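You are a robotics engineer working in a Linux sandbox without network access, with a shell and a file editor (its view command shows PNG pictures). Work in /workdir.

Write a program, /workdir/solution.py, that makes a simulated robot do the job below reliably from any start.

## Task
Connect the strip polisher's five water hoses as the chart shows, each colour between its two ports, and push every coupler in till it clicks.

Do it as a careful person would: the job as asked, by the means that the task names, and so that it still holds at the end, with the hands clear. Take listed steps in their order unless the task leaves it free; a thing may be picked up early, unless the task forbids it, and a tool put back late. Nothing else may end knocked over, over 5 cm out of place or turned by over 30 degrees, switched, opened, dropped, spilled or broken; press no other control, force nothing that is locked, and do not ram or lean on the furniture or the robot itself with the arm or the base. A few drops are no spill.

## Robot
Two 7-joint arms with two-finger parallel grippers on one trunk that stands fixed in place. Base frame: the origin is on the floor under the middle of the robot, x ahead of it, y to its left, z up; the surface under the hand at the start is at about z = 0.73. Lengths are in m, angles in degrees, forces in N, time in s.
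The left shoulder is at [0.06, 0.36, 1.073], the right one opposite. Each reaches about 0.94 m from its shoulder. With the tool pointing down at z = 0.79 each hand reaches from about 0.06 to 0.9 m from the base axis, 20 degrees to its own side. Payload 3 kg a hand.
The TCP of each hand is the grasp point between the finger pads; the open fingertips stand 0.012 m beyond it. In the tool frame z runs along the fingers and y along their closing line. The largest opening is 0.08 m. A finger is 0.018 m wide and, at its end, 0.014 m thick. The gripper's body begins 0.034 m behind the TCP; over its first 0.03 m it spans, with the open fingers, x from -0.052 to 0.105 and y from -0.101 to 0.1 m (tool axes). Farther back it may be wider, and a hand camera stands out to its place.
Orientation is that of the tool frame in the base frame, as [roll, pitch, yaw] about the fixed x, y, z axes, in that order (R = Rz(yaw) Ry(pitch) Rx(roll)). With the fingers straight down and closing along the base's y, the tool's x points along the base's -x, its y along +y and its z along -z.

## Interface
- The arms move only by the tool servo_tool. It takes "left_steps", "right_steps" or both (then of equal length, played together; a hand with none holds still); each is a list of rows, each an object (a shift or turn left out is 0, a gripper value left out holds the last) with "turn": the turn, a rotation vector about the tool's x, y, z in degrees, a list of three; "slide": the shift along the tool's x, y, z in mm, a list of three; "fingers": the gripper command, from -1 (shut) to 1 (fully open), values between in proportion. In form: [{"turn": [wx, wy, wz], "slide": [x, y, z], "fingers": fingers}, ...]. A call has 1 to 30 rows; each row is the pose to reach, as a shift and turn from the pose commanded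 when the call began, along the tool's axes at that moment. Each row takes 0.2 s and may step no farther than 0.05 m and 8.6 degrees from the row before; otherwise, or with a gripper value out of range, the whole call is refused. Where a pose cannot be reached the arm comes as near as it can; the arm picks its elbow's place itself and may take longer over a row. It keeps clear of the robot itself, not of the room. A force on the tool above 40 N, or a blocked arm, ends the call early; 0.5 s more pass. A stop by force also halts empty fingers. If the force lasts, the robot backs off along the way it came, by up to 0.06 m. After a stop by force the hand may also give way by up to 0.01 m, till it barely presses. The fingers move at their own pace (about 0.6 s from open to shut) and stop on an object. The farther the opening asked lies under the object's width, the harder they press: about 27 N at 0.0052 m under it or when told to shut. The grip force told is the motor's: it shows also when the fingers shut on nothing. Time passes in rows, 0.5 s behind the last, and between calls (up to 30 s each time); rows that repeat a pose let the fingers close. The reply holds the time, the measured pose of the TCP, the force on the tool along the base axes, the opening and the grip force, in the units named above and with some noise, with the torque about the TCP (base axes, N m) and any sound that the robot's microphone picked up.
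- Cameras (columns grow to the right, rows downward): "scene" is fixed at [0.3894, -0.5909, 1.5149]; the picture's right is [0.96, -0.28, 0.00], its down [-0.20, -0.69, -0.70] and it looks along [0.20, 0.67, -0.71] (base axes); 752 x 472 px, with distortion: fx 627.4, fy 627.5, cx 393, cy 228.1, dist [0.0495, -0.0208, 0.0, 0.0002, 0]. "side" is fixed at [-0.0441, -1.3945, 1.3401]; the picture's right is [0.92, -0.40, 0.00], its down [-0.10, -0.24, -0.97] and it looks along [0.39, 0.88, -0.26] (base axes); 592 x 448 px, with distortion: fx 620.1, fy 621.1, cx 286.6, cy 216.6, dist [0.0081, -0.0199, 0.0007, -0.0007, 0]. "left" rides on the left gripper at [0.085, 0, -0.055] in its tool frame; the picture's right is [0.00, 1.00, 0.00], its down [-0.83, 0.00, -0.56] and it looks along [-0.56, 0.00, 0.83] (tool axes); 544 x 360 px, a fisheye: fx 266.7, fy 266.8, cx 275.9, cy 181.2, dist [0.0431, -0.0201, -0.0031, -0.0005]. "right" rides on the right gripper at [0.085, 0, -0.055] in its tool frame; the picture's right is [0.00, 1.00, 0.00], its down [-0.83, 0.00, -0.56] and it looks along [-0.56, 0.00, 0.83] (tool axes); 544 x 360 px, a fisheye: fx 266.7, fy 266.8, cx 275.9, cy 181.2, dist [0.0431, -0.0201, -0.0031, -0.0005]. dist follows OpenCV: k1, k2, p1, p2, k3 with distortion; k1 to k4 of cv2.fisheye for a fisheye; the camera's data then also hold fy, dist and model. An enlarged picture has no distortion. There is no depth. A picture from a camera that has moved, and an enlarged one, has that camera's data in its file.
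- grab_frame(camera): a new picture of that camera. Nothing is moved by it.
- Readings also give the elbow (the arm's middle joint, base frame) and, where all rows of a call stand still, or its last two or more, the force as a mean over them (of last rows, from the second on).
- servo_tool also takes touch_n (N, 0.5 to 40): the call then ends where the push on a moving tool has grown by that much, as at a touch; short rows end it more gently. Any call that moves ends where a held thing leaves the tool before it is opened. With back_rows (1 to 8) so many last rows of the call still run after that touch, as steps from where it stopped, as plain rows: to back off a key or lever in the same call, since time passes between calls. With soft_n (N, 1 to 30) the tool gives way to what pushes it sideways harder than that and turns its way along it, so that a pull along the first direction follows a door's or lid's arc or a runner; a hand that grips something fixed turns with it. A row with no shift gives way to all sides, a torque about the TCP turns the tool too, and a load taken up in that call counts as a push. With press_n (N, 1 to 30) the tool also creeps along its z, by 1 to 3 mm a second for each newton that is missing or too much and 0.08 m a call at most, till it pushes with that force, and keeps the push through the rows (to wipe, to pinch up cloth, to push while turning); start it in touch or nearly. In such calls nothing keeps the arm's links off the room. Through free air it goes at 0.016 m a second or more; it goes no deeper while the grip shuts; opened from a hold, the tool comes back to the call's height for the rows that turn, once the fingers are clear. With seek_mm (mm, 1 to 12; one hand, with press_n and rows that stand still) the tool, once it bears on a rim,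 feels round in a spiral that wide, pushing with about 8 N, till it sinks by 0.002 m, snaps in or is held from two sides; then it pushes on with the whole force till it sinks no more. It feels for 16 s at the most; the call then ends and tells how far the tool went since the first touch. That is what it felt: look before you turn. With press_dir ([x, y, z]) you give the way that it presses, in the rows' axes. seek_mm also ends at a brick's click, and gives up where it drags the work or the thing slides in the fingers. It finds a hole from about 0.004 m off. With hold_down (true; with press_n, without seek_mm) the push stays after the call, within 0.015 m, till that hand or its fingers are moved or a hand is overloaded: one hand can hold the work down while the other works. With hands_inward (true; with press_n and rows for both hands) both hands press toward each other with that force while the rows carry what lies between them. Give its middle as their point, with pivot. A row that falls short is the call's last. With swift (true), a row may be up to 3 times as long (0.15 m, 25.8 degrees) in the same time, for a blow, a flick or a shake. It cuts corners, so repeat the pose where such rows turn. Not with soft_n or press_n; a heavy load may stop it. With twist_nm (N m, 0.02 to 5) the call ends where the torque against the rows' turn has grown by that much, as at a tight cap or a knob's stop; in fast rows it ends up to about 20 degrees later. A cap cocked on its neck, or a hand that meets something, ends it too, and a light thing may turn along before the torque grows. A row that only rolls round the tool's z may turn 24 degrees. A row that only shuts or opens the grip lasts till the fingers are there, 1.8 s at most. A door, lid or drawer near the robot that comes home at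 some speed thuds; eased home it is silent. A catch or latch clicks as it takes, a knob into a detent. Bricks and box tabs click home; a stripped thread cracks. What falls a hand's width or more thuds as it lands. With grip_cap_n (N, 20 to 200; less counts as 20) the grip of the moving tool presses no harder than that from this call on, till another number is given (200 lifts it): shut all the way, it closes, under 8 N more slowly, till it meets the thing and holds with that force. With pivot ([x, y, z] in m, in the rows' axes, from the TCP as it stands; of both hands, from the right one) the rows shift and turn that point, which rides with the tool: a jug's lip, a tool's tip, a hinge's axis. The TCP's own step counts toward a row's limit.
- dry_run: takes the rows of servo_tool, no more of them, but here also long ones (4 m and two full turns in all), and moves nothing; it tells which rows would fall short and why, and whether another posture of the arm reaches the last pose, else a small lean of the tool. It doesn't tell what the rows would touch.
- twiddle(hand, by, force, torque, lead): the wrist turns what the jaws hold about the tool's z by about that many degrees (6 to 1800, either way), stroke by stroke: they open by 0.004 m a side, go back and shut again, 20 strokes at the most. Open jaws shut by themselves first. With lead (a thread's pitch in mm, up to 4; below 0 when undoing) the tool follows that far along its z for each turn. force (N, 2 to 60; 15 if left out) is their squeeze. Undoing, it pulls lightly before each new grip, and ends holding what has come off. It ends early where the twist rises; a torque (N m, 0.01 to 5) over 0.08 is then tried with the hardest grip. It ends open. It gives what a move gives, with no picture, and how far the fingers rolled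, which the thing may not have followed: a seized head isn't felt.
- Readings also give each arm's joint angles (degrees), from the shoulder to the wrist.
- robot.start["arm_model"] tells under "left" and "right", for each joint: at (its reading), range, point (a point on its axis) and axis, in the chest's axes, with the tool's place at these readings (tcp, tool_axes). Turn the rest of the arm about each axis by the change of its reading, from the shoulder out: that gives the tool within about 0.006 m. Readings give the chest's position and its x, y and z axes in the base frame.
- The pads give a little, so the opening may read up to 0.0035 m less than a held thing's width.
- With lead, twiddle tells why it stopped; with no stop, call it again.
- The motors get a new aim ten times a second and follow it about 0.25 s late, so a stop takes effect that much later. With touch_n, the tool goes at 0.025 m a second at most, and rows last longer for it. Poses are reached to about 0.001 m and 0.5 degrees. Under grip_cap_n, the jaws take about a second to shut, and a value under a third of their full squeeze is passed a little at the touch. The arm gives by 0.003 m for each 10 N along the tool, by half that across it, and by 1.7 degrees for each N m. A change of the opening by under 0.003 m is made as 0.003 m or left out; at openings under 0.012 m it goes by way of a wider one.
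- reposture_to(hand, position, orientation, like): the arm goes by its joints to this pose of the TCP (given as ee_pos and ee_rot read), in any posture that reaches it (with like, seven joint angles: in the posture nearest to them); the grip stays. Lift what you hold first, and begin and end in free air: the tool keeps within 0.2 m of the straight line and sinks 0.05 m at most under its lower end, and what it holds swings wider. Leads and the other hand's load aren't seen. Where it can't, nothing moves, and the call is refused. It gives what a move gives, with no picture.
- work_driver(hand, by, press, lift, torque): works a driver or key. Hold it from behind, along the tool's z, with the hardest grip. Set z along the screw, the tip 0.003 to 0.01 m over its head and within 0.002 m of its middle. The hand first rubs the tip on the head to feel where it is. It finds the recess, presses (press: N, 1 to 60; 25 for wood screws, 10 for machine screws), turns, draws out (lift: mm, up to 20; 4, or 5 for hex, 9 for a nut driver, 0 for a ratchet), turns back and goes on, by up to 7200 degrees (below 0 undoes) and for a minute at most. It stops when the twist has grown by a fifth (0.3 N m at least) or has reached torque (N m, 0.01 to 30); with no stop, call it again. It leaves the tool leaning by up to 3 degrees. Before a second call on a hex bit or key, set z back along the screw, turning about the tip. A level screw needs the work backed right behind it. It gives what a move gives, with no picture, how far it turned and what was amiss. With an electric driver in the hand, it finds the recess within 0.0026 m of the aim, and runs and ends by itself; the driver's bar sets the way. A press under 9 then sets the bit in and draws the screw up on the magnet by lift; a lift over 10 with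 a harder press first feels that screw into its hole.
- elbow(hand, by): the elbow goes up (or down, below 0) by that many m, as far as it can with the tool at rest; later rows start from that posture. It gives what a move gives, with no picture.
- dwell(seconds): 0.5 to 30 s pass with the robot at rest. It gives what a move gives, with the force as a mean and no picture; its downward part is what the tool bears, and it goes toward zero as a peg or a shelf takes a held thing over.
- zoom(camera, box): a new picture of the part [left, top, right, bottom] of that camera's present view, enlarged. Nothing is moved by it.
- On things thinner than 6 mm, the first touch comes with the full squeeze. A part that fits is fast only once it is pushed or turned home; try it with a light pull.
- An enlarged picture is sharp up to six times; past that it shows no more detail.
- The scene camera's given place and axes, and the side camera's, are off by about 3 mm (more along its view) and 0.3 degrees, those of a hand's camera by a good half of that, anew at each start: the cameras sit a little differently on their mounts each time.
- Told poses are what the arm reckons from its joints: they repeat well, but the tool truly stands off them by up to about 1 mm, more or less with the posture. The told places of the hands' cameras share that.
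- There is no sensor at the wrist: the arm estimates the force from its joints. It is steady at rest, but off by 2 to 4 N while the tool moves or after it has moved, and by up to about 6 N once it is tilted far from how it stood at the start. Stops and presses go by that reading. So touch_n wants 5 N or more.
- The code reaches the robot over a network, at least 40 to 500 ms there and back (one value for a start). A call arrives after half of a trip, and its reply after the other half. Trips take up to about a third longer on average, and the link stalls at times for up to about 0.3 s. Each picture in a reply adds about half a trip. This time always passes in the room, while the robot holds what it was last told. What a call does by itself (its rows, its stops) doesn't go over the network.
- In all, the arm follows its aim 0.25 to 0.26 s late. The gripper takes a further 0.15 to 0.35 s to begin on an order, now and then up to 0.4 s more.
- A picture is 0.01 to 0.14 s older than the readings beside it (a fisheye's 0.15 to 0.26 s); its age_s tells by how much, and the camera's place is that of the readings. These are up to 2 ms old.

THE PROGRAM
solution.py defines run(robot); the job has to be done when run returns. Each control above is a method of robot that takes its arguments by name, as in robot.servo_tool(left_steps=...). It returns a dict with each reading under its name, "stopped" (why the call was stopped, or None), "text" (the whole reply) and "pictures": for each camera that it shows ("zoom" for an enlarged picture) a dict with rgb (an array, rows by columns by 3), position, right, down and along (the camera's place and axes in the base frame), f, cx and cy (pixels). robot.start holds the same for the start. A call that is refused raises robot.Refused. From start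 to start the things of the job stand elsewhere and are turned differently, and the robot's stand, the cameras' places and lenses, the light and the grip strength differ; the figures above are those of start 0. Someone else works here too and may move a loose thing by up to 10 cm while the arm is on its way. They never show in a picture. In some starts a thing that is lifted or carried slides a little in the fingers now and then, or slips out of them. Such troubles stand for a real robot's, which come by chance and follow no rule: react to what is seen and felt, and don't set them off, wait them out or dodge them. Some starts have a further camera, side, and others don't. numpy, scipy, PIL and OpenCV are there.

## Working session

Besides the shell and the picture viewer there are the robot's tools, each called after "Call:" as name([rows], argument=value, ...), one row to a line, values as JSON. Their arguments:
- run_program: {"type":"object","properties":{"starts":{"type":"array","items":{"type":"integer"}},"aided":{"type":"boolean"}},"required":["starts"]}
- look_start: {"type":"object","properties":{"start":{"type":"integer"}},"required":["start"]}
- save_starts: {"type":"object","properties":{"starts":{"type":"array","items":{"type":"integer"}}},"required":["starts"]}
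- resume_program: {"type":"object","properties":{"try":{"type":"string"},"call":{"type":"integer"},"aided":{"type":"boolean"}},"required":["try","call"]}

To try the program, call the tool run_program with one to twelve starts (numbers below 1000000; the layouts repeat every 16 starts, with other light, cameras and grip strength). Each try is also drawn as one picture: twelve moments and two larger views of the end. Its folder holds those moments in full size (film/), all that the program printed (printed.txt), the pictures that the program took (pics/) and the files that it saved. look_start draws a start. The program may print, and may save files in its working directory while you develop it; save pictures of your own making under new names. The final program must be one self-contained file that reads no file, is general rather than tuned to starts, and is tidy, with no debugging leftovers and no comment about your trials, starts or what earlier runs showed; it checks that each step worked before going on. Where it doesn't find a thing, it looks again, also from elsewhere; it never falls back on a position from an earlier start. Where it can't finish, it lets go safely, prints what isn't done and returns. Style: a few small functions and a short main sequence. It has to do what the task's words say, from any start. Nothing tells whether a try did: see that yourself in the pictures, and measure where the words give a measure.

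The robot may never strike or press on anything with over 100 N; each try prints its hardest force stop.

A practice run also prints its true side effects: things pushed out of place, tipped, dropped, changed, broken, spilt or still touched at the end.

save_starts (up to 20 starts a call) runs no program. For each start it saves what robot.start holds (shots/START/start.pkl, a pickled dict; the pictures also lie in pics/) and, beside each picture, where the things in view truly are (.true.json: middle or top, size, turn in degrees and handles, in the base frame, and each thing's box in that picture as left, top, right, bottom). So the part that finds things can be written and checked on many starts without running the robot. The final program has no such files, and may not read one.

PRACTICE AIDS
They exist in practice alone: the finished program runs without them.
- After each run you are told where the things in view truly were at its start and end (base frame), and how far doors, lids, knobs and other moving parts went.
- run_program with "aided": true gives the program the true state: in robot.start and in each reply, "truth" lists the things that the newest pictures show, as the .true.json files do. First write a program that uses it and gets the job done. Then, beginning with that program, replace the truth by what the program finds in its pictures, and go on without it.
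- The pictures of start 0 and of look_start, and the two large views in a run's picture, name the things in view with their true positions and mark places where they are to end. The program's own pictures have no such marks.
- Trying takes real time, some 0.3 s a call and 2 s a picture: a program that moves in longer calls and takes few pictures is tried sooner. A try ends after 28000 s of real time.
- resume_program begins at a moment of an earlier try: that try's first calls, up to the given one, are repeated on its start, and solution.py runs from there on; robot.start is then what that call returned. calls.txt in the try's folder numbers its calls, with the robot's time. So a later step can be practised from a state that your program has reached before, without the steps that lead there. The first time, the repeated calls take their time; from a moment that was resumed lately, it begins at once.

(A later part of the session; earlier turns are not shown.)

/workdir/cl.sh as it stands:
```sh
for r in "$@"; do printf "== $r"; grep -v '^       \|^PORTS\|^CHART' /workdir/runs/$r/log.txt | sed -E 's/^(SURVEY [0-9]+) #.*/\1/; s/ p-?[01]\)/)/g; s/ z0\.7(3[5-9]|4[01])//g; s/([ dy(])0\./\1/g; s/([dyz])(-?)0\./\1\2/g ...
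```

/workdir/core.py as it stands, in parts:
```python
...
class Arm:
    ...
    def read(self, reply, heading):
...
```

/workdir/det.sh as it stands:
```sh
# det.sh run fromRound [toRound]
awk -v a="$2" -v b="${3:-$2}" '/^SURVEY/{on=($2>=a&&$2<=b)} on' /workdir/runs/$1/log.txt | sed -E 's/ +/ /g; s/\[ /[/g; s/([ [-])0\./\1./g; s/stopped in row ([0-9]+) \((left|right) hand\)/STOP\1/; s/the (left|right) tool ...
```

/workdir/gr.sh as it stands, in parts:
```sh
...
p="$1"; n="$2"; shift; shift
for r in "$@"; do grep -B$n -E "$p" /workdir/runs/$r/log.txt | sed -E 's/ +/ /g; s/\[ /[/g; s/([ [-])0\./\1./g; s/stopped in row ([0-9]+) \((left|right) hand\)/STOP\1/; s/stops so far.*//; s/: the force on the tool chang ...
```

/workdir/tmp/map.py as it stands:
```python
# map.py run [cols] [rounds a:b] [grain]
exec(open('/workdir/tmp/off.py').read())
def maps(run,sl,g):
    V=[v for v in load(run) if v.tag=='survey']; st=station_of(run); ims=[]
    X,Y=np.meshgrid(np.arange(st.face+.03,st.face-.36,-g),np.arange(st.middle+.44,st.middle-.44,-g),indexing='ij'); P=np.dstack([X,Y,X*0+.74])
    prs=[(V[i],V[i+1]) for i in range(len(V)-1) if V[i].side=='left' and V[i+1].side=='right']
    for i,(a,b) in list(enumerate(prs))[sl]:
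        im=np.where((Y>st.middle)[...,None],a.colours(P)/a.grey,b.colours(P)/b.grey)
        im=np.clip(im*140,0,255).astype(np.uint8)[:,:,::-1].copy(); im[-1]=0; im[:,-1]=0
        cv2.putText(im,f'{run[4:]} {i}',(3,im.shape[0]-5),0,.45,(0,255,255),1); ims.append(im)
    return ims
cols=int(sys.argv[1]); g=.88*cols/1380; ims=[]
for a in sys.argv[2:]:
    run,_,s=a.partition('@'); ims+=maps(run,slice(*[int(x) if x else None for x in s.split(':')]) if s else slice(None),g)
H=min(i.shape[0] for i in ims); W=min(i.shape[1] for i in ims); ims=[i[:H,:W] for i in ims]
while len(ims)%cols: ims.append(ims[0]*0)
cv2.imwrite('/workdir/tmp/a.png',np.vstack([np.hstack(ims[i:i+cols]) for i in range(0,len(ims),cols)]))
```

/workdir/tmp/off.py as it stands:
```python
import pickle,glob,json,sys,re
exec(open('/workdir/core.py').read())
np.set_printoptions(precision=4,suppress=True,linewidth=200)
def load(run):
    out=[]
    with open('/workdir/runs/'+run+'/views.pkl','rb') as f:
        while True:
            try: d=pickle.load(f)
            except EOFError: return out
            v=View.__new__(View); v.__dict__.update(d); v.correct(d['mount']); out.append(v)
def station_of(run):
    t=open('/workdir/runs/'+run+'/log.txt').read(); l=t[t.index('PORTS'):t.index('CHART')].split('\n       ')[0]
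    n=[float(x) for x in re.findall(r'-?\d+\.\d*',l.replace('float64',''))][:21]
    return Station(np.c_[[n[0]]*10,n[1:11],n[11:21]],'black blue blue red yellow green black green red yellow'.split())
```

Call:
run_program(starts=[63,65,66,68,69,71,72,73,75,76,77,79])

```text
start 63: the program ran to its end; ended at 1395 s after 656 calls; force stops 0; side effects: none; picture: runs/025_start63/film.png
truly, at the start (base frame, m): blue hose middle [0.746, 0.271, 0.734]; blue coupler middle [0.747, 0.428, 0.738], turned -4.0 degrees; blue coupler middle [0.755, 0.114, 0.738], turned 1.0 degrees; yellow hose middle [0.714, 0.164, 0.735]; yellow coupler middle [0.663, 0.431, 0.739], turned -73.0 degrees; yellow coupler middle [0.74, -0.107, 0.738], turned 4.0 degrees; red hose middle [0.674, 0.25, 0.734]; red coupler middle [0.617, 0.496, 0.738], turned 10.0 degrees; red coupler middle [0.698, 0.0, 0.738], turned -1.0 degrees; black hose middle [0.64, 0.258, 0.737]; black coupler middle [0.719, 0.528, 0.738], turned 160.0 degrees; black coupler middle [0.613, -0.017, 0.738], turned 10.0 degrees; green hose middle [0.604, 0.067, 0.736]; green coupler middle [0.608, 0.25, 0.738], turned 159.0 degrees; green coupler middle [0.599, -0.115, 0.738], turned 6.0 degrees
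truly, at the end (base frame, m): blue hose middle [0.682, 0.396, 0.767]; blue coupler middle [0.765, 0.437, 0.781], turned 38.0 degrees; blue coupler middle [0.766, 0.346, 0.782], turned -93.0 degrees; yellow hose middle [0.663, 0.073, 0.757]; yellow coupler middle [0.766, 0.258, 0.782], turned -82.0 degrees; yellow coupler middle [0.766, -0.114, 0.782], turned -153.0 degrees; red hose middle [0.667, 0.14, 0.758]; red coupler middle [0.766, 0.302, 0.782], turned 59.0 degrees; red coupler middle [0.766, -0.029, 0.782], turned -142.0 degrees; black hose middle [0.664, 0.303, 0.76]; black coupler middle [0.766, 0.504, 0.782], turned 91.0 degrees; black coupler middle [0.766, 0.118, 0.772], turned 90.0 degrees; green hose middle [0.674, 0.133, 0.773]; green coupler middle [0.766, 0.214, 0.782], turned 89.0 degrees; green coupler middle [0.766, 0.056, 0.782], turned 90.0 degrees; slotted rail middle [0.533, 0.77, 0.742], turned -89.0 degrees
END 1394.7 10

start 65: the program ran to its end; ended at 1187 s after 554 calls; force stops 0; side effects: none; picture: runs/025_start65/film.png
truly, at the start (base frame, m): blue hose middle [0.659, 0.238, 0.734]; blue coupler middle [0.664, 0.395, 0.738], turned -5.0 degrees; blue coupler middle [0.653, 0.08, 0.738], turned -4.0 degrees; yellow hose middle [0.672, 0.151, 0.734]; yellow coupler middle [0.7, 0.422, 0.738], turned -13.0 degrees; yellow coupler middle [0.643, -0.12, 0.738], turned -12.0 degrees; red hose middle [0.588, 0.086, 0.734]; red coupler middle [0.6, 0.338, 0.738], turned -7.0 degrees; red coupler middle [0.577, -0.166, 0.738], turned -3.0 degrees; black hose middle [0.609, 0.172, 0.736]; black coupler middle [0.65, 0.45, 0.738], turned -3.0 degrees; black coupler middle [0.546, -0.104, 0.738], turned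 170.0 degrees; green hose middle [0.537, -0.037, 0.734]; green coupler middle [0.553, 0.145, 0.738], turned -6.0 degrees; green coupler middle [0.522, -0.218, 0.738], turned -8.0 degrees
truly, at the end (base frame, m): blue hose middle [0.631, 0.343, 0.773]; blue coupler middle [0.716, 0.386, 0.782], turned -85.0 degrees; blue coupler middle [0.715, 0.296, 0.781], turned -97.0 degrees; yellow hose middle [0.611, 0.02, 0.759]; yellow coupler middle [0.716, 0.208, 0.782], turned -89.0 degrees; yellow coupler middle [0.716, -0.165, 0.782], turned -90.0 degrees; red hose middle [0.617, 0.09, 0.757]; red coupler middle [0.716, 0.252, 0.782], turned -80.0 degrees; red coupler middle [0.716, -0.08, 0.782], turned -156.0 degrees; black hose middle [0.614, 0.253, 0.756]; black coupler middle [0.716, 0.453, 0.782], turned 92.0 degrees; black coupler middle [0.716, 0.068, 0.772], turned 89.0 degrees; green hose middle [0.624, 0.083, 0.771]; green coupler middle [0.716, 0.164, 0.782], turned -89.0 degrees; green coupler middle [0.716, 0.005, 0.782], turned -150.0 degrees; slotted rail middle [0.483, 0.72, 0.742], turned -89.0 degrees
END 1187.4 10

start 66: the program ran to its end; ended at 1420 s after 677 calls; force stops 0; side effects: none; picture: runs/025_start66/film.png
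truly, at the start (base frame, m): blue hose middle [0.657, 0.201, 0.734]; blue coupler middle [0.657, 0.358, 0.738], turned -7.0 degrees; blue coupler middle [0.656, 0.043, 0.738], turned -6.0 degrees; yellow hose middle [0.676, 0.066, 0.734]; yellow coupler middle [0.695, 0.338, 0.738], turned -8.0 degrees; yellow coupler middle [0.654, -0.205, 0.738], turned -12.0 degrees; red hose middle [0.548, 0.034, 0.736]; red coupler middle [0.588, 0.283, 0.738], turned -4.0 degrees; red coupler middle [0.489, -0.211, 0.738], turned -9.0 degrees; black hose middle [0.608, 0.168, 0.734]; black coupler middle [0.569, 0.448, 0.738], turned 8.0 degrees; black coupler middle [0.619, -0.114, 0.738], turned -3.0 degrees; green hose middle [0.542, 0.027, 0.734]; green coupler middle [0.5, 0.205, 0.738], turned 8.0 degrees; green coupler middle [0.593, -0.148, 0.738], turned 15.0 degrees
truly, at the end (base frame, m): blue hose middle [0.631, 0.339, 0.78]; blue coupler middle [0.716, 0.386, 0.782], turned -91.0 degrees; blue coupler middle [0.716, 0.296, 0.782], turned -90.0 degrees; yellow hose middle [0.615, 0.023, 0.753]; yellow coupler middle [0.716, 0.208, 0.782], turned -68.0 degrees; yellow coupler middle [0.716, -0.165, 0.782], turned 141.0 degrees; red hose middle [0.616, 0.085, 0.759]; red coupler middle [0.716, 0.252, 0.782], turned -86.0 degrees; red coupler middle [0.716, -0.08, 0.782], turned -147.0 degrees; black hose middle [0.607, 0.26, 0.756]; black coupler middle [0.716, 0.454, 0.782], turned -117.0 degrees; black coupler middle [0.716, 0.068, 0.772], turned -29.0 degrees; green hose middle [0.623, 0.086, 0.77]; green coupler middle [0.716, 0.164, 0.782], turned -89.0 degrees; green coupler middle [0.716, 0.005, 0.782], turned -92.0 degrees; slotted rail middle [0.483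, 0.72, 0.742], turned -89.0 degrees
END 1420.2 10

start 68: the program ran to its end; ended at 976 s after 488 calls; force stops 0; side effects: none; picture: runs/025_start68/film.png
truly, at the start (base frame, m): blue hose middle [0.627, 0.218, 0.734]; blue coupler middle [0.639, 0.375, 0.738], turned -6.0 degrees; blue coupler middle [0.619, 0.06, 0.738], turned -3.0 degrees; yellow hose middle [0.595, 0.128, 0.734]; yellow coupler middle [0.599, 0.4, 0.738], turned -6.0 degrees; yellow coupler middle [0.588, -0.145, 0.738], turned -4.0 degrees; red hose middle [0.485, 0.065, 0.734]; red coupler middle [0.537, 0.312, 0.738], turned -6.0 degrees; red coupler middle [0.435, -0.182, 0.738], turned 0.0 degrees; black hose middle [0.519, 0.062, 0.737]; black coupler middle [0.478, 0.341, 0.738], turned -167.0 degrees; black coupler middle [0.552, -0.219, 0.738], turned 6.0 degrees; green hose middle [0.443, 0.0, 0.736]; green coupler middle [0.416, 0.18, 0.738], turned -175.0 degrees; green coupler middle [0.509, -0.168, 0.738], turned 27.0 degrees
truly, at the end (base frame, m): blue hose middle [0.582, 0.344, 0.771]; blue coupler middle [0.666, 0.387, 0.782], turned -62.0 degrees; blue coupler middle [0.666, 0.296, 0.782], turned -93.0 degrees; yellow hose middle [0.564, 0.023, 0.754]; yellow coupler middle [0.666, 0.208, 0.782], turned -84.0 degrees; yellow coupler middle [0.666, -0.165, 0.782], turned 122.0 degrees; red hose middle [0.569, 0.099, 0.761]; red coupler middle [0.666, 0.252, 0.782], turned 32.0 degrees; red coupler middle [0.666, -0.079, 0.782], turned 124.0 degrees; black hose middle [0.564, 0.245, 0.764]; black coupler middle [0.666, 0.454, 0.782], turned -89.0 degrees; black coupler middle [0.666, 0.068, 0.772], turned -90.0 degrees; green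 hose middle [0.58, 0.085, 0.767]; green coupler middle [0.666, 0.164, 0.782], turned -33.0 degrees; green coupler middle [0.666, 0.005, 0.782], turned 7.0 degrees; slotted rail middle [0.433, 0.72, 0.742], turned -89.0 degrees
END 975.9 10

start 69: the program ran to its end; ended at 1034 s after 490 calls; force stops 0; side effects: none; picture: runs/025_start69/film.png
truly, at the start (base frame, m): blue hose middle [0.653, 0.276, 0.734]; blue coupler middle [0.652, 0.433, 0.738], turned -7.0 degrees; blue coupler middle [0.653, 0.118, 0.738], turned -6.0 degrees; yellow hose middle [0.571, 0.209, 0.734]; yellow coupler middle [0.563, 0.481, 0.738], turned -5.0 degrees; yellow coupler middle [0.576, -0.063, 0.738], turned -4.0 degrees; red hose middle [0.529, 0.235, 0.734]; red coupler middle [0.52, 0.487, 0.738], turned -1.0 degrees; red coupler middle [0.537, -0.018, 0.738], turned 0.0 degrees; black hose middle [0.468, 0.177, 0.734]; black coupler middle [0.435, 0.457, 0.738], turned -1.0 degrees; black coupler middle [0.503, -0.104, 0.738], turned 5.0 degrees; green hose middle [0.464, 0.163, 0.737]; green coupler middle [0.544, 0.326, 0.739], turned -129.0 degrees; green coupler middle [0.42, -0.012, 0.738], turned 2.0 degrees
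truly, at the end (base frame, m): blue hose middle [0.583, 0.428, 0.782]; blue coupler middle [0.666, 0.486, 0.782], turned -89.0 degrees; blue coupler middle [0.666, 0.396, 0.782], turned -89.0 degrees; yellow hose middle [0.564, 0.122, 0.753]; yellow coupler middle [0.666, 0.308, 0.782], turned -89.0 degrees; yellow coupler middle [0.666, -0.065, 0.782], turned -136.0 degrees; red hose middle [0.566, 0.185, 0.759]; red coupler middle [0.666, 0.352, 0.782], turned 99.0 degrees; red coupler middle [0.666, 0.02, 0.782], turned -148.0 degrees; black hose middle [0.556, 0.359, 0.761]; black coupler middle [0.666, 0.554, 0.782], turned -125.0 degrees; black coupler middle [0.666, 0.168, 0.772], turned -41.0 degrees; green hose middle [0.575, 0.183, 0.766]; green coupler middle [0.666, 0.264, 0.782], turned -90.0 degrees; green coupler middle [0.666, 0.105, 0.782], turned -91.0 degrees; slotted rail middle [0.433, 0.82, 0.742], turned -89.0 degrees
END 1033.5 10

start 71: the program ran to its end; ended at 1052 s after 498 calls; force stops 0; side effects: none; picture: runs/025_start71/film.png
truly, at the start (base frame, m): blue hose middle [0.749, 0.24, 0.734]; blue coupler middle [0.753, 0.397, 0.738], turned -8.0 degrees; blue coupler middle [0.744, 0.082, 0.738], turned -8.0 degrees; yellow hose middle [0.711, 0.162, 0.734]; yellow coupler middle [0.713, 0.435, 0.738], turned -7.0 degrees; yellow coupler middle [0.706, -0.11, 0.738], turned -7.0 degrees; red hose middle [0.644, 0.056, 0.734]; red coupler middle [0.637, 0.309, 0.738], turned 3.0 degrees; red coupler middle [0.648, -0.197, 0.738], turned 6.0 degrees; black hose middle [0.596, 0.065, 0.735]; black coupler middle [0.595, 0.347, 0.738], turned 1.0 degrees; black coupler middle [0.61, -0.218, 0.738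], turned 12.0 degrees; green hose middle [0.582, 0.208, 0.735]; green coupler middle [0.546, 0.387, 0.738], turned 17.0 degrees; green coupler middle [0.588, 0.027, 0.739], turned -109.0 degrees
truly, at the end (base frame, m): blue hose middle [0.682, 0.342, 0.776]; blue coupler middle [0.766, 0.386, 0.782], turned 82.0 degrees; blue coupler middle [0.766, 0.296, 0.782], turned -65.0 degrees; yellow hose middle [0.665, 0.022, 0.753]; yellow coupler middle [0.766, 0.208, 0.782], turned -42.0 degrees; yellow coupler middle [0.767, -0.165, 0.782], turned 101.0 degrees; red hose middle [0.667, 0.086, 0.759]; red coupler middle [0.766, 0.252, 0.782], turned -81.0 degrees; red coupler middle [0.766, -0.079, 0.782], turned 104.0 degrees; black hose middle [0.658, 0.254, 0.757]; black coupler middle [0.766, 0.454, 0.782], turned 5.0 degrees; black coupler middle [0.766, 0.068, 0.772], turned -91.0 degrees; green hose middle [0.673, 0.085, 0.771]; green coupler middle [0.766, 0.164, 0.782], turned -90.0 degrees; green coupler middle [0.766, 0.005, 0.782], turned -91.0 degrees; slotted rail middle [0.533, 0.72, 0.742], turned -89.0 degrees
END 1052.3 10

start 72: the program ran to its end; ended at 1106 s after 499 calls; force stops 0; side effects: none; picture: runs/025_start72/film.png
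truly, at the start (base frame, m): blue hose middle [0.616, 0.106, 0.734]; blue coupler middle [0.601, 0.262, 0.738], turned 5.0 degrees; blue coupler middle [0.619, -0.052, 0.738], turned 0.0 degrees; yellow hose middle [0.597, 0.078, 0.734]; yellow coupler middle [0.587, 0.351, 0.738], turned -2.0 degrees; yellow coupler middle [0.613, -0.194, 0.738], turned -1.0 degrees; red hose middle [0.525, 0.072, 0.734]; red coupler middle [0.53, 0.324, 0.738], turned -4.0 degrees; red coupler middle [0.518, -0.181, 0.738], turned -3.0 degrees; black hose middle [0.434, 0.08, 0.734]; black coupler middle [0.426, 0.362, 0.738], turned -4.0 degrees; black coupler middle [0.442, -0.203, 0.738], turned -3.0 degrees; green hose middle [0.461, 0.081, 0.734]; green coupler middle [0.46, 0.263, 0.738], turned -4.0 degrees; green coupler middle [0.464, -0.102, 0.738], turned -6.0 degrees
truly, at the end (base frame, m): blue hose middle [0.582, 0.341, 0.778]; blue coupler middle [0.666, 0.386, 0.782], turned 89.0 degrees; blue coupler middle [0.666, 0.296, 0.782], turned 90.0 degrees; yellow hose middle [0.564, 0.022, 0.754]; yellow coupler middle [0.666, 0.208, 0.782], turned -54.0 degrees; yellow coupler middle [0.666, -0.165, 0.782], turned -164.0 degrees; red hose middle [0.566, 0.085, 0.761]; red coupler middle [0.666, 0.252, 0.782], turned -93.0 degrees; red coupler middle [0.666, -0.08, 0.782], turned -168.0 degrees; black hose middle [0.557, 0.259, 0.76]; black coupler middle [0.666, 0.454, 0.782], turned 32.0 degrees; black coupler middle [0.666, 0.068, 0.772], turned -46.0 degrees; green hose middle [0.575, 0.083, 0.766]; green coupler middle [0.666, 0.164, 0.782], turned -94.0 degrees; green coupler middle [0.666, 0.005, 0.782], turned -161.0 degrees; slotted rail middle [0.433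, 0.72, 0.742], turned -89.0 degrees
END 1105.8 10

start 73: the program ran to its end; ended at 1587 s after 796 calls; force stops 1, the hardest at 40 N; side effects: none; picture: runs/025_start73/film.png
truly, at the start (base frame, m): blue hose middle [0.68, 0.161, 0.738]; blue coupler middle [0.714, 0.314, 0.738], turned 169.0 degrees; blue coupler middle [0.647, 0.006, 0.738], turned -15.0 degrees; yellow hose middle [0.667, 0.121, 0.734]; yellow coupler middle [0.692, 0.391, 0.738], turned -14.0 degrees; yellow coupler middle [0.644, -0.15, 0.738], turned -12.0 degrees; red hose middle [0.591, 0.069, 0.734]; red coupler middle [0.583, 0.322, 0.738], turned -1.0 degrees; red coupler middle [0.597, -0.183, 0.738], turned 0.0 degrees; black hose middle [0.505, 0.111, 0.734]; black coupler middle [0.478, 0.392, 0.738], turned 0.0 degrees; black coupler middle [0.532, -0.171, 0.738], turned 1.0 degrees; green hose middle [0.481, 0.074, 0.734]; green coupler middle [0.469, 0.256, 0.738], turned -1.0 degrees; green coupler middle [0.495, -0.108, 0.738], turned -2.0 degrees
truly, at the end (base frame, m): blue hose middle [0.632, 0.343, 0.775]; blue coupler middle [0.716, 0.386, 0.782], turned 88.0 degrees; blue coupler middle [0.716, 0.296, 0.782], turned 90.0 degrees; yellow hose middle [0.615, 0.02, 0.758]; yellow coupler middle [0.716, 0.208, 0.782], turned -26.0 degrees; yellow coupler middle [0.716, -0.165, 0.782], turned -129.0 degrees; red hose middle [0.615, 0.085, 0.757]; red coupler middle [0.716, 0.251, 0.782], turned -62.0 degrees; red coupler middle [0.716, -0.08, 0.782], turned -147.0 degrees; black hose middle [0.485, 0.108, 0.685]; black coupler middle [0.389, 0.122, 0.462], turned 39.0 degrees; black coupler middle [0.714, 0.069, 0.771], turned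 -99.0 degrees; green hose middle [0.624, 0.083, 0.768]; green coupler middle [0.716, 0.164, 0.782], turned -89.0 degrees; green coupler middle [0.716, 0.005, 0.782], turned -111.0 degrees; slotted rail middle [0.483, 0.72, 0.742], turned -89.0 degrees
Not done: the black hose is not plugged into port 1, counted from the left.
END 1587.1 9

start 75: the program ran to its end; ended at 1102 s after 528 calls; force stops 0; side effects: none; picture: runs/025_start75/film.png
truly, at the start (base frame, m): blue hose middle [0.626, 0.121, 0.734]; blue coupler middle [0.623, 0.278, 0.738], turned -2.0 degrees; blue coupler middle [0.619, -0.036, 0.738], turned -7.0 degrees; yellow hose middle [0.652, 0.083, 0.734]; yellow coupler middle [0.653, 0.355, 0.738], turned -1.0 degrees; yellow coupler middle [0.645, -0.19, 0.738], turned -3.0 degrees; red hose middle [0.557, 0.162, 0.734]; red coupler middle [0.567, 0.415, 0.738], turned -5.0 degrees; red coupler middle [0.546, -0.09, 0.738], turned -4.0 degrees; black hose middle [0.457, 0.092, 0.734]; black coupler middle [0.484, 0.373, 0.738], turned -10.0 degrees; black coupler middle [0.428, -0.189, 0.738], turned -9.0 degrees; green hose middle [0.464, 0.163, 0.736]; green coupler middle [0.447, 0.343, 0.738], turned 46.0 degrees; green coupler middle [0.527, -0.005, 0.738], turned -55.0 degrees
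truly, at the end (base frame, m): blue hose middle [0.581, 0.342, 0.776]; blue coupler middle [0.666, 0.386, 0.782], turned -90.0 degrees; blue coupler middle [0.666, 0.296, 0.782], turned -90.0 degrees; yellow hose middle [0.564, 0.024, 0.754]; yellow coupler middle [0.666, 0.208, 0.782], turned -94.0 degrees; yellow coupler middle [0.666, -0.164, 0.782], turned -111.0 degrees; red hose middle [0.566, 0.085, 0.76]; red coupler middle [0.666, 0.252, 0.782], turned -89.0 degrees; red coupler middle [0.666, -0.079, 0.782], turned 150.0 degrees; black hose middle [0.557, 0.258, 0.76]; black coupler middle [0.666, 0.454, 0.782], turned -135.0 degrees; black coupler middle [0.666, 0.068, 0.772], turned -104.0 degrees; green hose middle [0.575, 0.083, 0.765]; green coupler middle [0.666, 0.164, 0.782], turned -55.0 degrees; green coupler middle [0.666, 0.005, 0.782], turned 155.0 degrees; slotted rail middle [0.433, 0.72, 0.742], turned -89.0 degrees
END 1102.0 10

start 76: the program ran to its end; ended at 1022 s after 466 calls; force stops 0; side effects: none; picture: runs/025_start76/film.png
truly, at the start (base frame, m): blue hose middle [0.684, 0.259, 0.734]; blue coupler middle [0.67, 0.416, 0.738], turned -2.0 degrees; blue coupler middle [0.697, 0.102, 0.738], turned -1.0 degrees; yellow hose middle [0.643, 0.16, 0.734]; yellow coupler middle [0.631, 0.432, 0.738], turned 2.0 degrees; yellow coupler middle [0.64, -0.112, 0.738], turned -3.0 degrees; red hose middle [0.587, 0.079, 0.734]; red coupler middle [0.595, 0.332, 0.738], turned -3.0 degrees; red coupler middle [0.578, -0.173, 0.738], turned -3.0 degrees; black hose middle [0.615, 0.228, 0.735]; black coupler middle [0.583, 0.506, 0.738], turned 3.0 degrees; black coupler middle [0.694, -0.037, 0.739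], turned -60.0 degrees; green hose middle [0.486, 0.167, 0.734]; green coupler middle [0.475, 0.349, 0.738], turned -1.0 degrees; green coupler middle [0.5, -0.015, 0.738], turned -2.0 degrees
truly, at the end (base frame, m): blue hose middle [0.632, 0.393, 0.774]; blue coupler middle [0.716, 0.436, 0.782], turned -9.0 degrees; blue coupler middle [0.716, 0.346, 0.782], turned 121.0 degrees; yellow hose middle [0.615, 0.072, 0.754]; yellow coupler middle [0.716, 0.258, 0.782], turned -63.0 degrees; yellow coupler middle [0.716, -0.115, 0.782], turned 143.0 degrees; red hose middle [0.615, 0.134, 0.762]; red coupler middle [0.716, 0.302, 0.782], turned -71.0 degrees; red coupler middle [0.716, -0.03, 0.782], turned 142.0 degrees; black hose middle [0.609, 0.31, 0.754]; black coupler middle [0.716, 0.504, 0.782], turned 90.0 degrees; black coupler middle [0.716, 0.118, 0.772], turned 89.0 degrees; green hose middle [0.625, 0.129, 0.765]; green coupler middle [0.716, 0.214, 0.782], turned 63.0 degrees; green coupler middle [0.716, 0.055, 0.782], turned -139.0 degrees; slotted rail middle [0.483, 0.77, 0.742], turned -89.0 degrees
END 1021.8 10

start 77: the program ran to its end; ended at 886 s after 416 calls; force stops 0; side effects: none; picture: runs/025_start77/film.png
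truly, at the start (base frame, m): blue hose middle [0.689, 0.218, 0.734]; blue coupler middle [0.681, 0.375, 0.738], turned -1.0 degrees; blue coupler middle [0.707, 0.061, 0.738], turned 8.0 degrees; yellow hose middle [0.644, 0.065, 0.734]; yellow coupler middle [0.638, 0.338, 0.738], turned -3.0 degrees; yellow coupler middle [0.649, -0.207, 0.738], turned -1.0 degrees; red hose middle [0.609, 0.112, 0.734]; red coupler middle [0.594, 0.363, 0.738], turned 5.0 degrees; red coupler middle [0.587, -0.138, 0.738], turned -12.0 degrees; black hose middle [0.542, 0.187, 0.734]; black coupler middle [0.552, 0.469, 0.738], turned -8.0 degrees; black coupler middle [0.532, -0.096, 0.738], turned -7.0 degrees; green hose middle [0.482, 0.083, 0.734]; green coupler middle [0.489, 0.266, 0.738], turned -6.0 degrees; green coupler middle [0.478, -0.099, 0.738], turned -8.0 degrees
truly, at the end (base frame, m): blue hose middle [0.631, 0.343, 0.775]; blue coupler middle [0.716, 0.387, 0.782], turned 55.0 degrees; blue coupler middle [0.716, 0.296, 0.782], turned 56.0 degrees; yellow hose middle [0.614, 0.023, 0.754]; yellow coupler middle [0.716, 0.208, 0.782], turned 108.0 degrees; yellow coupler middle [0.716, -0.164, 0.782], turned -130.0 degrees; red hose middle [0.615, 0.086, 0.761]; red coupler middle [0.716, 0.252, 0.782], turned -89.0 degrees; red coupler middle [0.716, -0.079, 0.782], turned -133.0 degrees; black hose middle [0.607, 0.259, 0.76]; black coupler middle [0.716, 0.454, 0.782], turned -41.0 degrees; black coupler middle [0.716, 0.069, 0.772], turned -18.0 degrees; green hose middle [0.625, 0.083, 0.766]; green coupler middle [0.716, 0.164, 0.782], turned 82.0 degrees; green coupler middle [0.716, 0.005, 0.782], turned -112.0 degrees; slotted rail middle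 [0.483, 0.72, 0.742], turned -89.0 degrees
END 886.1 10

start 79: the program ran to its end; ended at 1241 s after 513 calls; force stops 0; side effects: none; picture: runs/025_start79/film.png
truly, at the start (base frame, m): blue hose middle [0.746, 0.271, 0.734]; blue coupler middle [0.747, 0.428, 0.738], turned -4.0 degrees; blue coupler middle [0.755, 0.113, 0.738], turned 1.0 degrees; yellow hose middle [0.715, 0.164, 0.735]; yellow coupler middle [0.663, 0.431, 0.739], turned -73.0 degrees; yellow coupler middle [0.74, -0.107, 0.738], turned 4.0 degrees; red hose middle [0.674, 0.25, 0.734]; red coupler middle [0.617, 0.495, 0.738], turned 10.0 degrees; red coupler middle [0.698, 0.0, 0.738], turned -1.0 degrees; black hose middle [0.641, 0.258, 0.737]; black coupler middle [0.72, 0.528, 0.738], turned 160.0 degrees; black coupler middle [0.613, -0.017, 0.738], turned 10.0 degrees; green hose middle [0.604, 0.067, 0.736]; green coupler middle [0.608, 0.249, 0.738], turned 159.0 degrees; green coupler middle [0.599, -0.115, 0.738], turned 6.0 degrees
truly, at the end (base frame, m): blue hose middle [0.682, 0.393, 0.774]; blue coupler middle [0.766, 0.436, 0.782], turned 79.0 degrees; blue coupler middle [0.766, 0.346, 0.782], turned -93.0 degrees; yellow hose middle [0.663, 0.071, 0.756]; yellow coupler middle [0.766, 0.258, 0.782], turned -31.0 degrees; yellow coupler middle [0.766, -0.115, 0.782], turned -151.0 degrees; red hose middle [0.667, 0.139, 0.757]; red coupler middle [0.766, 0.302, 0.782], turned 11.0 degrees; red coupler middle [0.766, -0.03, 0.782], turned 94.0 degrees; black hose middle [0.665, 0.306, 0.756]; black coupler middle [0.766, 0.503, 0.782], turned 92.0 degrees; black coupler middle [0.766, 0.118, 0.772], turned 91.0 degrees; green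 hose middle [0.674, 0.134, 0.772]; green coupler middle [0.766, 0.214, 0.782], turned 88.0 degrees; green coupler middle [0.766, 0.055, 0.782], turned 90.0 degrees; slotted rail middle [0.533, 0.77, 0.742], turned -89.0 degrees
END 1240.8 10
```

```bash
cd /workdir && sh cl.sh 025_start73 | grep -vE '^[0-9]+$'; sh cl.sh 025_start63 025_start66 025_start79 025_start65 | grep -E '==|SNAG|POP|THUD|False|FORCE|HAUL|SHORT|LOST|NONE|CAUGHT| no|fail|REF|blue'
```

```text
== 025_start73
0 ASIDE blue d081 y009 h257 r-36 E D 99,24
1 red d131 y-180 h272 S7 OK1
2 yel d083 y-146 h263 r-26 E D 49,-32
3 yel d132 y-178 h263 S6 OK1
4 ASIDE red d134 y340 h84 E D 46,-76
5 ASIDE yel d058 y283 h68 r-31 COV60 E D 58,-36
6 blue d029 y282 h52 r-43 Hd057 y251 h200 k20 D 93,80
7 blue d128 y377 h66 S8 OK2
8 blue d217 y189 h247 COV36 S11 OK1
9 yel d200 y282 h95 S15 OK1
10 red d217 y289 h86 S13 OK2
11 grn d233 y-105 h274 S9 OK3
13 HAUL grn FORCE#348 Hd269 y037 h160 no Dfail -113,127
15 HAUL grn Hd249 y037 h180 D -105,116
16 blk d196 y-168 h274 S10 OK1
17 grn d173 y264 h85 S7 OK1
19 HAUL blk Hd269 y111 h190 D -113,117
21 HAUL blk Hd269 y149 h190 no Dfail -108,84
23 HAUL blk Hd251 y141 h160 no Dfail -101,81
25 HAUL blk Hd243 y123 h150 no Dfail -100,91
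27 HAUL blk Hd225 y131 h140 no Dfail -78,88
29 HAUL blk Hd213 y115 h150 no Dfail -76,94
31 HAUL blk Hd269 y129 h140 CAUGHT D -111,101
33 HAUL blk Hd269 y121 h130 no Dfail -112,108
35 HAUL blk Hd195 y107 h160 no Dfail -70,89
37 HAUL blk Hd231 y107 h150 no Dfail -97,99
39 HAUL blk Hd175 y105 h170 no Dfail -62,79
43 HAUL blk Hd213 y095 h150 no Dfail -78,112
53 HAUL blk Hd195 y085 h150 no Dfail -72,109
55 HAUL blk Hd255 y107 h150 no Dfail -107,113
59 HAUL blk Hd175 y081 h170 no Dfail -64,100 END 1587.1 [1, 2, 3, 4, 5, 6, 7, 8, 9]
== 025_start63
8 blue d031 y427 h89 r-70 E D 105,16
9 blue d135 y444 z744 h98 S5 PUSH ok -24 n1
10 blue d165 y216 h264 COV59 S no blue d165 y216 h264 COV57 E D -33,-16
11 blue d165 y218 h265 COV57 E D 79,84
13 HAUL blue Hd269 y379 h200 D -111,-104
15 blue d175 y224 h266 COV50 E D -55,52
17 blue d173 y226 h257 S no blue d173 y226 h256 E D 51,52
21 blue d243 y281 h243 S6 OK1
== 025_start66
9 blue d069 y355 h81 r-29 E D 67,32
11 blue d206 y372 h89 S8 OK1
12 blue d153 y157 h276 S13 PUSH False -22 -1 7 n2
13 blue d149 y183 h282 S13 OK2
17 grn d235 y-157 h253 COV201 S no grn d235 y-157 h253 COV198 E D 5,-40
== 025_start79
8 blue d030 y425 h89 r-71 E D 98,12
9 blue d126 y436 z745 h96 S5 OK1
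10 blue d164 y212 h265 p-3 COV55 S16 OK1
== 025_start65
1 red d153 y-164 h266 COV99 S5 OK6 THUD 159.8
7 blue d063 y394 h86 r-37 E D 65,20
8 blue d128 y415 z746 h95 S5 OK1
10 blue d194 y184 h261 COV50 S no blue d194 y184 h261 COV49 E D -58,-32
11 blue d158 y167 h267 S12 OK1
```

```bash
cd /workdir && sh det.sh 025_start73 19 23 200 | grep -v '^ r #.*\[180. 15.\]' | sed -E 's/ q \[[^]]*\]//; s/stops so far.*//; s/: the force on the tool changed.*/ touch/' | head -70; python tmp/map.py 2 025_start73@16:24:1
```

```text
SURVEY 19 #441 t939.4 plugged [1, 2, 3, 4, 5, 6, 7, 8, 9] 
 HAUL black
 l #443 945.4 [.459 .111 .91 ] [190. .] err [1.6 -.9 -.4] .3 -.3 F [-2.2 -.6 1.7] w .0242 
 l #444 947.1 [.459 .111 .792] [190. -.] err [-1.1 -. .4] -.1 .1 F [-2.1 .1 .1] w .0242 
 l #445 948.3 [.459 .111 .764] [190. .] err [.5 .7 -.7] .3 -.2 F [-1.7 -.5 1.8] w .0242 
 l #446 951.5 [.459 .111 .739] [190. -.] err [.5 -.5 2.8] -.1 .0 F [-2.6 -1.5 6.1] w .0242 touch_n 
 l #447 952.3 [.459 .11 .743] [190. -.] err [. . -.7] .1 .0 F [-2.4 -1.4 5.6] w .0242 
 l #448 954.3 [.459 .11 .742] [190. -.] err [.4 -.9 .1] -.2 .2 F [-2.1 -2.4 5.7] w .0053 
 H(d0.269 y0.111 z0.738 h190 p0)
 l #449 961.1 [.502 .154 .882] [190. -.] err [.2 -. -2.3] -.0 .3 F [1.4 -2.2 -3.2] w .0053 touch_n 
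 l #450 965.8 [.572 .227 .882] [100. .] err [-.8 -.1 1.2] .3 -.1 F [-1.3 -2.9 -1. ] w .0053 touch_n 
 l #453 977.2 [.571 .226 .74 ] [100. .] err [.1 -.6 2. ] .0 -.0 F [-2.4 1.3 5.3] w .0053 touch_n 
 l #454 978.0 [.571 .226 .743] [100. .] err [.1 -.1 -.9] .1 -.1 F [-2.4 1.2 4. ] w .0051 
 l #455 979.2 [.571 .226 .742] [100. .] err [.3 .3 . ] -.3 .1 F [-.1 .7 4.2] w .0239 
 l #456 982.1 [.572 .226 .797] [100. .] err [-.1 . -1.7] -.0 .0 F [-1. -.1 .9] w .0242 touch_n 
 l #457 987.2 [.572 .226 .91 ] [100. .] err [.8 -.6 . ] .2 .2 F [.2 -2.2 -.9] w .0699 touch_n 
 D -113,117
 l #458 988.0 [.558 .225 .93 ] [100. .] err [-.3 .5 -.7] .0 -.3 F [-.7 -1. 1.2] w .0702 
 l #460 992.3 [.593 .357 .98 ] [180. 15.] err [-.3 -.5 .5] -.3 -.0 F [-.9 .3 .9] w .0237 
SURVEY 20 #463 t996.1 plugged [1, 2, 3, 4, 5, 6, 7, 8, 9] 
 l #464 998.9 [.593 .307 .98 ] [180. 15.] err [-.2 -. -.2] .2 -.0 F [-1.4 .4 1.7] w .0237 
SURVEY 21 #467 t1000.8 plugged [1, 2, 3, 4, 5, 6, 7, 8, 9] 
 HAUL black
 l #469 1006.6 [.459 .149 .91 ] [190. .] err [-.3 .7 .2] .1 .0 F [-1.6 -.1 -.6] w .0237 
 l #470 1008.2 [.459 .149 .792] [190. .] err [.7 .1 . ] -.1 .1 F [-1.5 -.1 .4] w .0237 
 l #471 1009.5 [.459 .149 .764] [190. .] err [-.1 -.2 .1] .0 -.2 F [-1.8 .5 .2] w .0237 
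 l #472 1012.2 [.459 .149 .739] [190. -.] err [.8 -.6 8.6] -.0 .1 F [-.6 -.9 2.7] w .0239 touch_n STOP11 touch
 l #473 1013.1 [.459 .148 .749] [190. -.] err [-.2 . .3] .0 .1 F [.9 -.5 3. ] w .0239 
 l #474 1014.5 [.459 .148 .749] [190. -.] err [-.4 -.5 -.2] .0 -.1 F [1.2 -2. 3.6] w .0 
 l #475 1015.7 [.459 .148 .749] [190. -.] err [-.3 1.4 -.5] .0 .0 F [-1.9 1.1 2.2] w .0237 
 l #476 1018.5 [.458 .149 .803] [190. -.] err [-.1 -. -.2] .0 .0 F [-.2 -.5 1.8] w .0239 touch_n 
 l #477 1023.4 [.458 .149 .91 ] [190. -.] err [.1 .5 .3] -.0 -.0 F [-.8 .4 2. ] w .0704 touch_n 
 H(d0.269 y0.149 z0.738 h190 p0) no
 Dfail -108,84
 l #478 1024.6 [.558 .15 .93 ] [190. -.] err [.6 -.3 . ] .0 .2 F [-2.8 1.1 -.1] w .0704 
 l #480 1027.8 [.593 .335 .98 ] [180. 15.] err [-.4 -1.1 .3] .1 .0 F [-1.7 .8 1.1] w .0244 
SURVEY 22 #483 t1031.6 plugged [1, 2, 3, 4, 5, 6, 7, 8, 9] 
 l #484 1034.3 [.593 .362 .98 ] [180. 15.] err [.1 .3 -.8] .1 .0 F [-1.9 -.3 1.9] w .0244 
SURVEY 23 #487 t1036.0 plugged [1, 2, 3, 4, 5, 6, 7, 8, 9] 
 HAUL black
 l #489 1042.0 [.477 .141 .91 ] [160. .] err [-.6 .1 .5] .0 .0 F [-.3 -.2 .7] w .0244 
 l #490 1043.6 [.477 .141 .792] [160. .] err [.1 -. -.4] .0 .1 F [-2.4 .3 1.6] w .0244 
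 l #491 1044.8 [.477 .141 .764] [160. .] err [.1 .4 .1] .0 .1 F [-1.1 .2 1.5] w .0244 
 l #492 1048.2 [.477 .141 .739] [160. .] err [.3 -. 3. ] .1 -.0 F [-.1 .4 1.9] w .0244 touch_n STOP13 touch
 l #493 1049.2 [.477 .141 .743] [160. .] err [.1 . -.7] .0 -.1 F [-.1 .4 2. ] w .0244 
 l #494 1051.0 [.477 .141 .742] [160. -.] err [.2 -.2 .8] .0 .0 F [-.1 .7 1.4] w .0 
 l #495 1052.4 [.477 .141 .743] [160. -.] err [-.6 .4 .1] .0 .0 F [-.2 .3 2. ] w .0239 
 l #496 1055.2 [.476 .141 .798] [160. -.] err [-.4 .1 -.3] -.1 .1 F [-.6 -.8 1.4] w .0239 touch_n 
 l #497 1060.3 [.476 .141 .91 ] [160. .] err [.1 -.3 -.1] -.0 -.2 F [-.2 -.2 . ] w .0706 touch_n 
 H(d0.251 y0.141 z0.738 h160 p0) no
 Dfail -101,81
 l #498 1061.5 [.558 .141 .93 ] [160. -.] err [.5 .6 -.2] .0 .2 F [-2.5 -.9 .5] w .0706 
 l #500 1066.4 [.593 .312 .98 ] [180. 15.] err [-.4 1. .3] -.1 .0 F [-2.4 -.6 1.7] w .0246 
```

View /workdir/tmp/a.png

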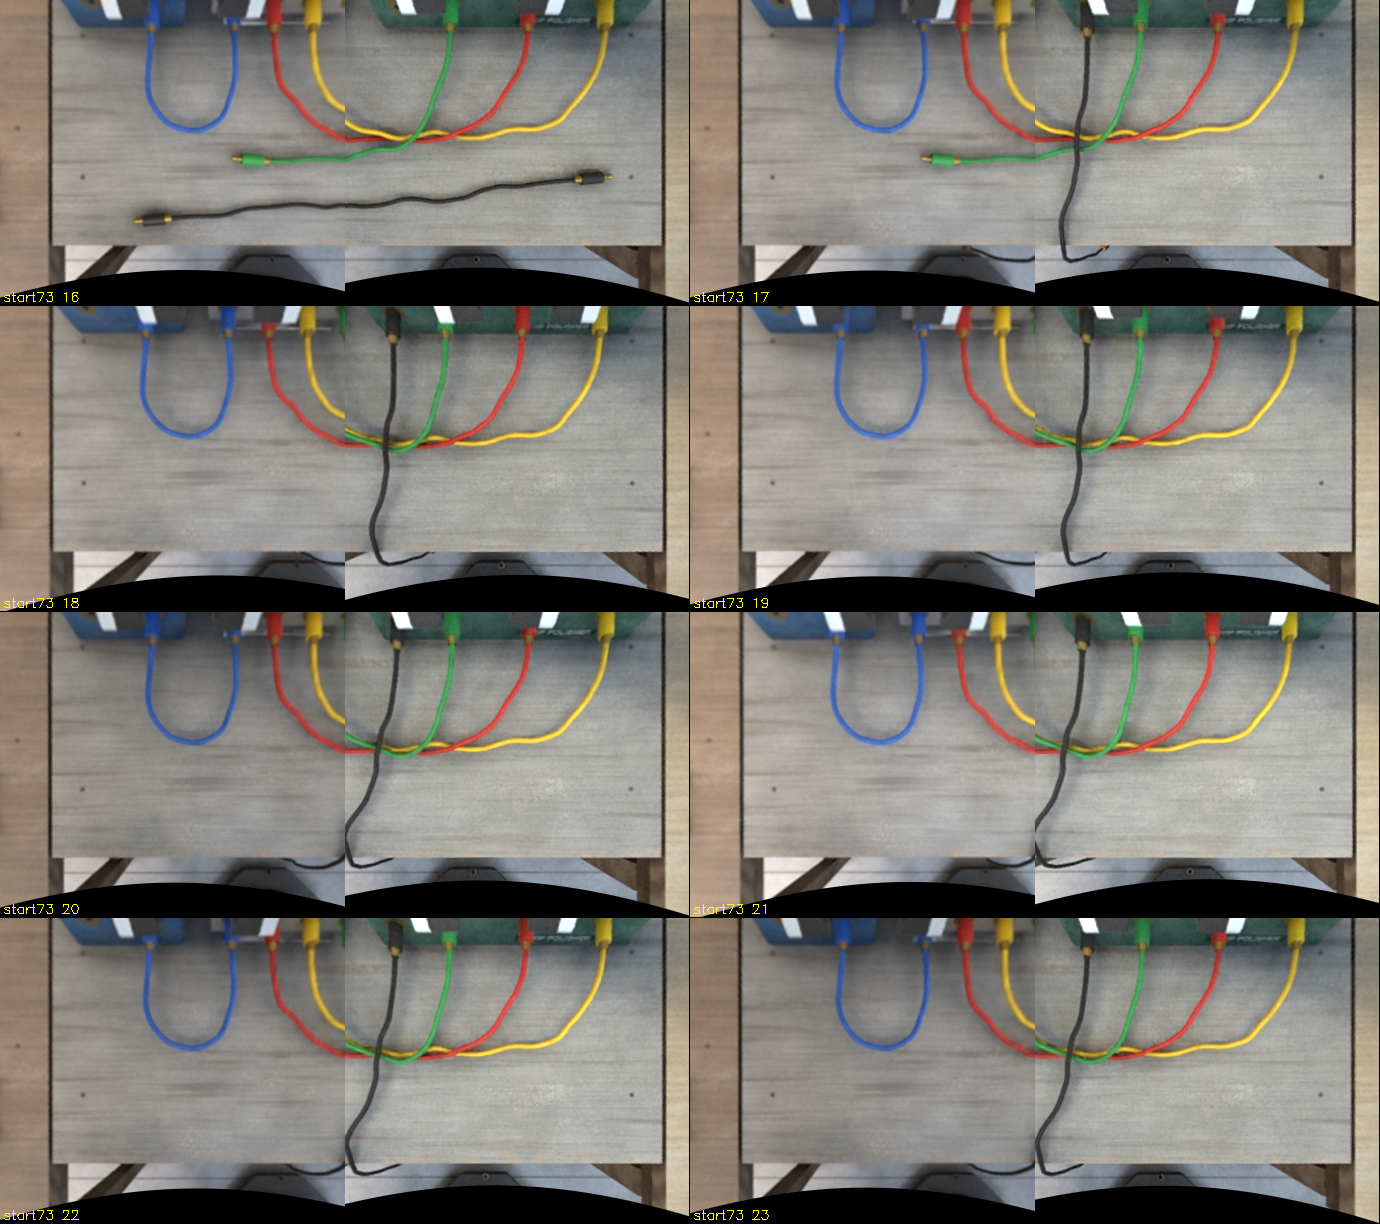

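```bash
cd /workdir && cat > tmp/far.py <<'E'
import glob,re,sys,numpy as np
col='black blue blue red yellow green black green red yellow'.split()
out=[]
for f in sorted(glob.glob(sys.argv[1])):
    T=open(f).read()
    if 'CHART' not in T or 'PORTS None' in T: continue
    l=T[T.index('PORTS'):T.index('CHART')].split('\n       ')[0]
    n=[float(x) for x in re.findall(r'-?\d+\.\d*',l.replace('float64',''))][:21]; py=n[1:11]
    rounds=[]
    for l in T.split('\n'):
        if l.startswith('SURVEY'):
            pl=eval(re.search(r'plugged (\[.*?\])',l).group(1))
            ends={int(k):(float(d),float(y),float(h)) for k,d,y,h in re.findall(r'(\d)[a-z]{3}\(d(-?[\d.]+) y(-?[\d.]+) z[\d.]+ h(\d+)',l)}
            rounds.append([pl,ends])
    for (pl,ends),(pl2,ends2) in zip(rounds,rounds[1:]):
        for k in set(pl2)-set(pl):
            mate=[j for j in range(10) if col[j]==col[k] and j!=k][0]
            if mate in pl or col[k] not in sys.argv[2].split(','): continue
            g=lambda e:'d%3.0f y%4.0f h%3.0f'%(e[0]*1000,(e[1]-py[k])*1000,e[2]) if e else 'LOST'
            out.append((col[k][:3],k,ends.get(mate,(0,))[0],f[6:-8].replace('start',''),'near',g(ends.get(k)),'far',g(ends.get(mate)),'->',g(ends2.get(mate))))
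for o in sorted(out): print(o[0],o[1],*o[3:])
E
python tmp/far.py 'runs/02[2-5]_*/log.txt' green,black
```

```text
bla 6 25_65 near d235 y-140 h238 far d 87 y 394 h 88 -> d 70 y 473 h 85
bla 6 25_79 near d214 y-118 h250 far d 90 y 414 h 93 -> d 83 y 475 h 92
bla 6 24_60 near d238 y-118 h228 far d 91 y 410 h 84 -> d 86 y 481 h 80
bla 6 22_33 near d240 y-125 h233 far d102 y 403 h 92 -> d 89 y 472 h 88
bla 6 22_34 near d225 y-156 h241 far d102 y 382 h 79 -> d107 y 478 h 83
bla 6 24_63 near d209 y-112 h236 far d113 y 430 h 88 -> d109 y 485 h 89
bla 6 24_48 near d198 y-182 h267 far d140 y 373 h 83 -> d120 y 456 h 71
bla 6 25_63 near d195 y-142 h251 far d141 y 404 h 99 -> d149 y 463 h102
bla 6 25_66 near d198 y-256 h258 far d143 y 301 h 89 -> d131 y 470 h 79
bla 6 25_71 near d198 y-251 h258 far d154 y 308 h 81 -> d185 y 462 h101
bla 6 25_68 near d173 y-282 h269 far d156 y 278 h 95 -> d119 y 379 h104
bla 6 25_76 near d218 y-181 h248 far d158 y 368 h 92 -> d145 y 478 h 88
bla 6 22_36 near d169 y-275 h270 far d160 y 281 h 99 -> d122 y 383 h105
bla 6 24_55 near d181 y-182 h255 far d172 y 377 h 99 -> d178 y 471 h 90
bla 6 25_77 near d196 y-161 h275 far d176 y 399 h 87 -> d186 y 449 h 81
bla 6 24_62 near d190 y-147 h269 far d178 y 416 h 89 -> d175 y 455 h 81
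bla 6 22_44 near d218 y-198 h274 far d181 y 360 h 80 -> d177 y 473 h 89
bla 6 24_58 near d234 y-181 h266 far d189 y 378 h 87 -> d184 y 454 h 82
bla 6 25_75 near d250 y-257 h265 far d194 y 303 h 84 -> d182 y 451 h 79
bla 6 24_54 near d213 y-206 h267 far d200 y 354 h 95 -> d195 y 455 h 85
bla 6 24_51 near d203 y-174 h272 far d228 y 387 h 92 -> d237 y 443 h 91
bla 6 22_37 near d176 y-272 h277 far d243 y 285 h 93 -> d271 y 432 h104
bla 6 25_69 near d175 y-272 h276 far d243 y 287 h 94 -> d269 y 433 h 95
bla 6 22_41 near d196 y-239 h273 far d249 y 322 h 98 -> d267 y 437 h 96
bla 6 25_73 near d196 y-239 h275 far d249 y 322 h 95 -> LOST
bla 6 25_72 near d236 y-271 h271 far d252 y 291 h 91 -> d272 y 432 h 97
gre 7 22_37 near d232 y -33 h241 far d111 y 301 h 87 -> d124 y 273 h 77
gre 7 22_36 near d177 y-162 h263 far d173 y 192 h110 -> d178 y 283 h113
gre 7 25_68 near d173 y-154 h263 far d173 y 200 h110 -> d181 y 281 h114
gre 7 25_79 near d229 y-178 h263 far d191 y 180 h 94 -> d151 y 260 h 84
gre 7 25_63 near d225 y-180 h254 far d196 y 173 h103 -> d137 y 269 h 81
gre 7 25_69 near d276 y-100 h269 far d197 y 246 h 63 -> d224 y 248 h 99
gre 7 24_63 near d226 y-178 h259 far d203 y 181 h100 -> d151 y 278 h 86
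gre 7 22_33 near d207 y-223 h264 far d208 y 139 h 98 -> d193 y 255 h 97
gre 7 24_55 near d231 y  -3 h261 far d209 y 356 h 94 -> d218 y 252 h108
gre 7 25_66 near d214 y-180 h256 far d214 y 180 h 99 -> d222 y 253 h108
gre 7 25_72 near d215 y-112 h272 far d216 y 248 h 87 -> d235 y 242 h105
gre 7 24_58 near d259 y -51 h263 far d219 y 306 h 86 -> d261 y 217 h115
gre 7 24_62 near d252 y -92 h264 far d221 y 267 h 86 -> d262 y 217 h117
gre 7 25_65 near d208 y-223 h264 far d224 y 138 h106 -> d212 y 249 h101
gre 7 22_34 near d207 y-180 h277 far d225 y 181 h 91 -> d249 y 232 h116
gre 7 24_54 near d254 y -30 h267 far d233 y 329 h 90 -> d265 y 215 h117
gre 7 25_71 near d218 y  70 h259 far d234 y 424 h107 -> d223 y 256 h108
gre 7 25_77 near d250 y-103 h267 far d238 y 257 h 89 -> d275 y 207 h123
gre 7 25_75 near d252 y -54 h274 far d242 y 303 h 79 -> d276 y 205 h120
gre 7 22_44 near d266 y -68 h260 far d253 y 291 h 94 -> d289 y 197 h124
gre 7 24_60 near d222 y -66 h277 far d253 y 292 h 94 -> d264 y 214 h117
gre 7 25_76 near d265 y -68 h260 far d253 y 291 h 94 -> d275 y 208 h121
gre 7 24_51 near d211 y-175 h276 far d254 y 182 h 97 -> LOST
gre 7 24_48 near d240 y-120 h273 far d257 y 237 h 93 -> LOST
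gre 7 25_73 near d233 y-112 h274 far d258 y 247 h 94 -> LOST
gre 7 22_41 near d234 y-112 h274 far d259 y 248 h 94 -> LOST
```

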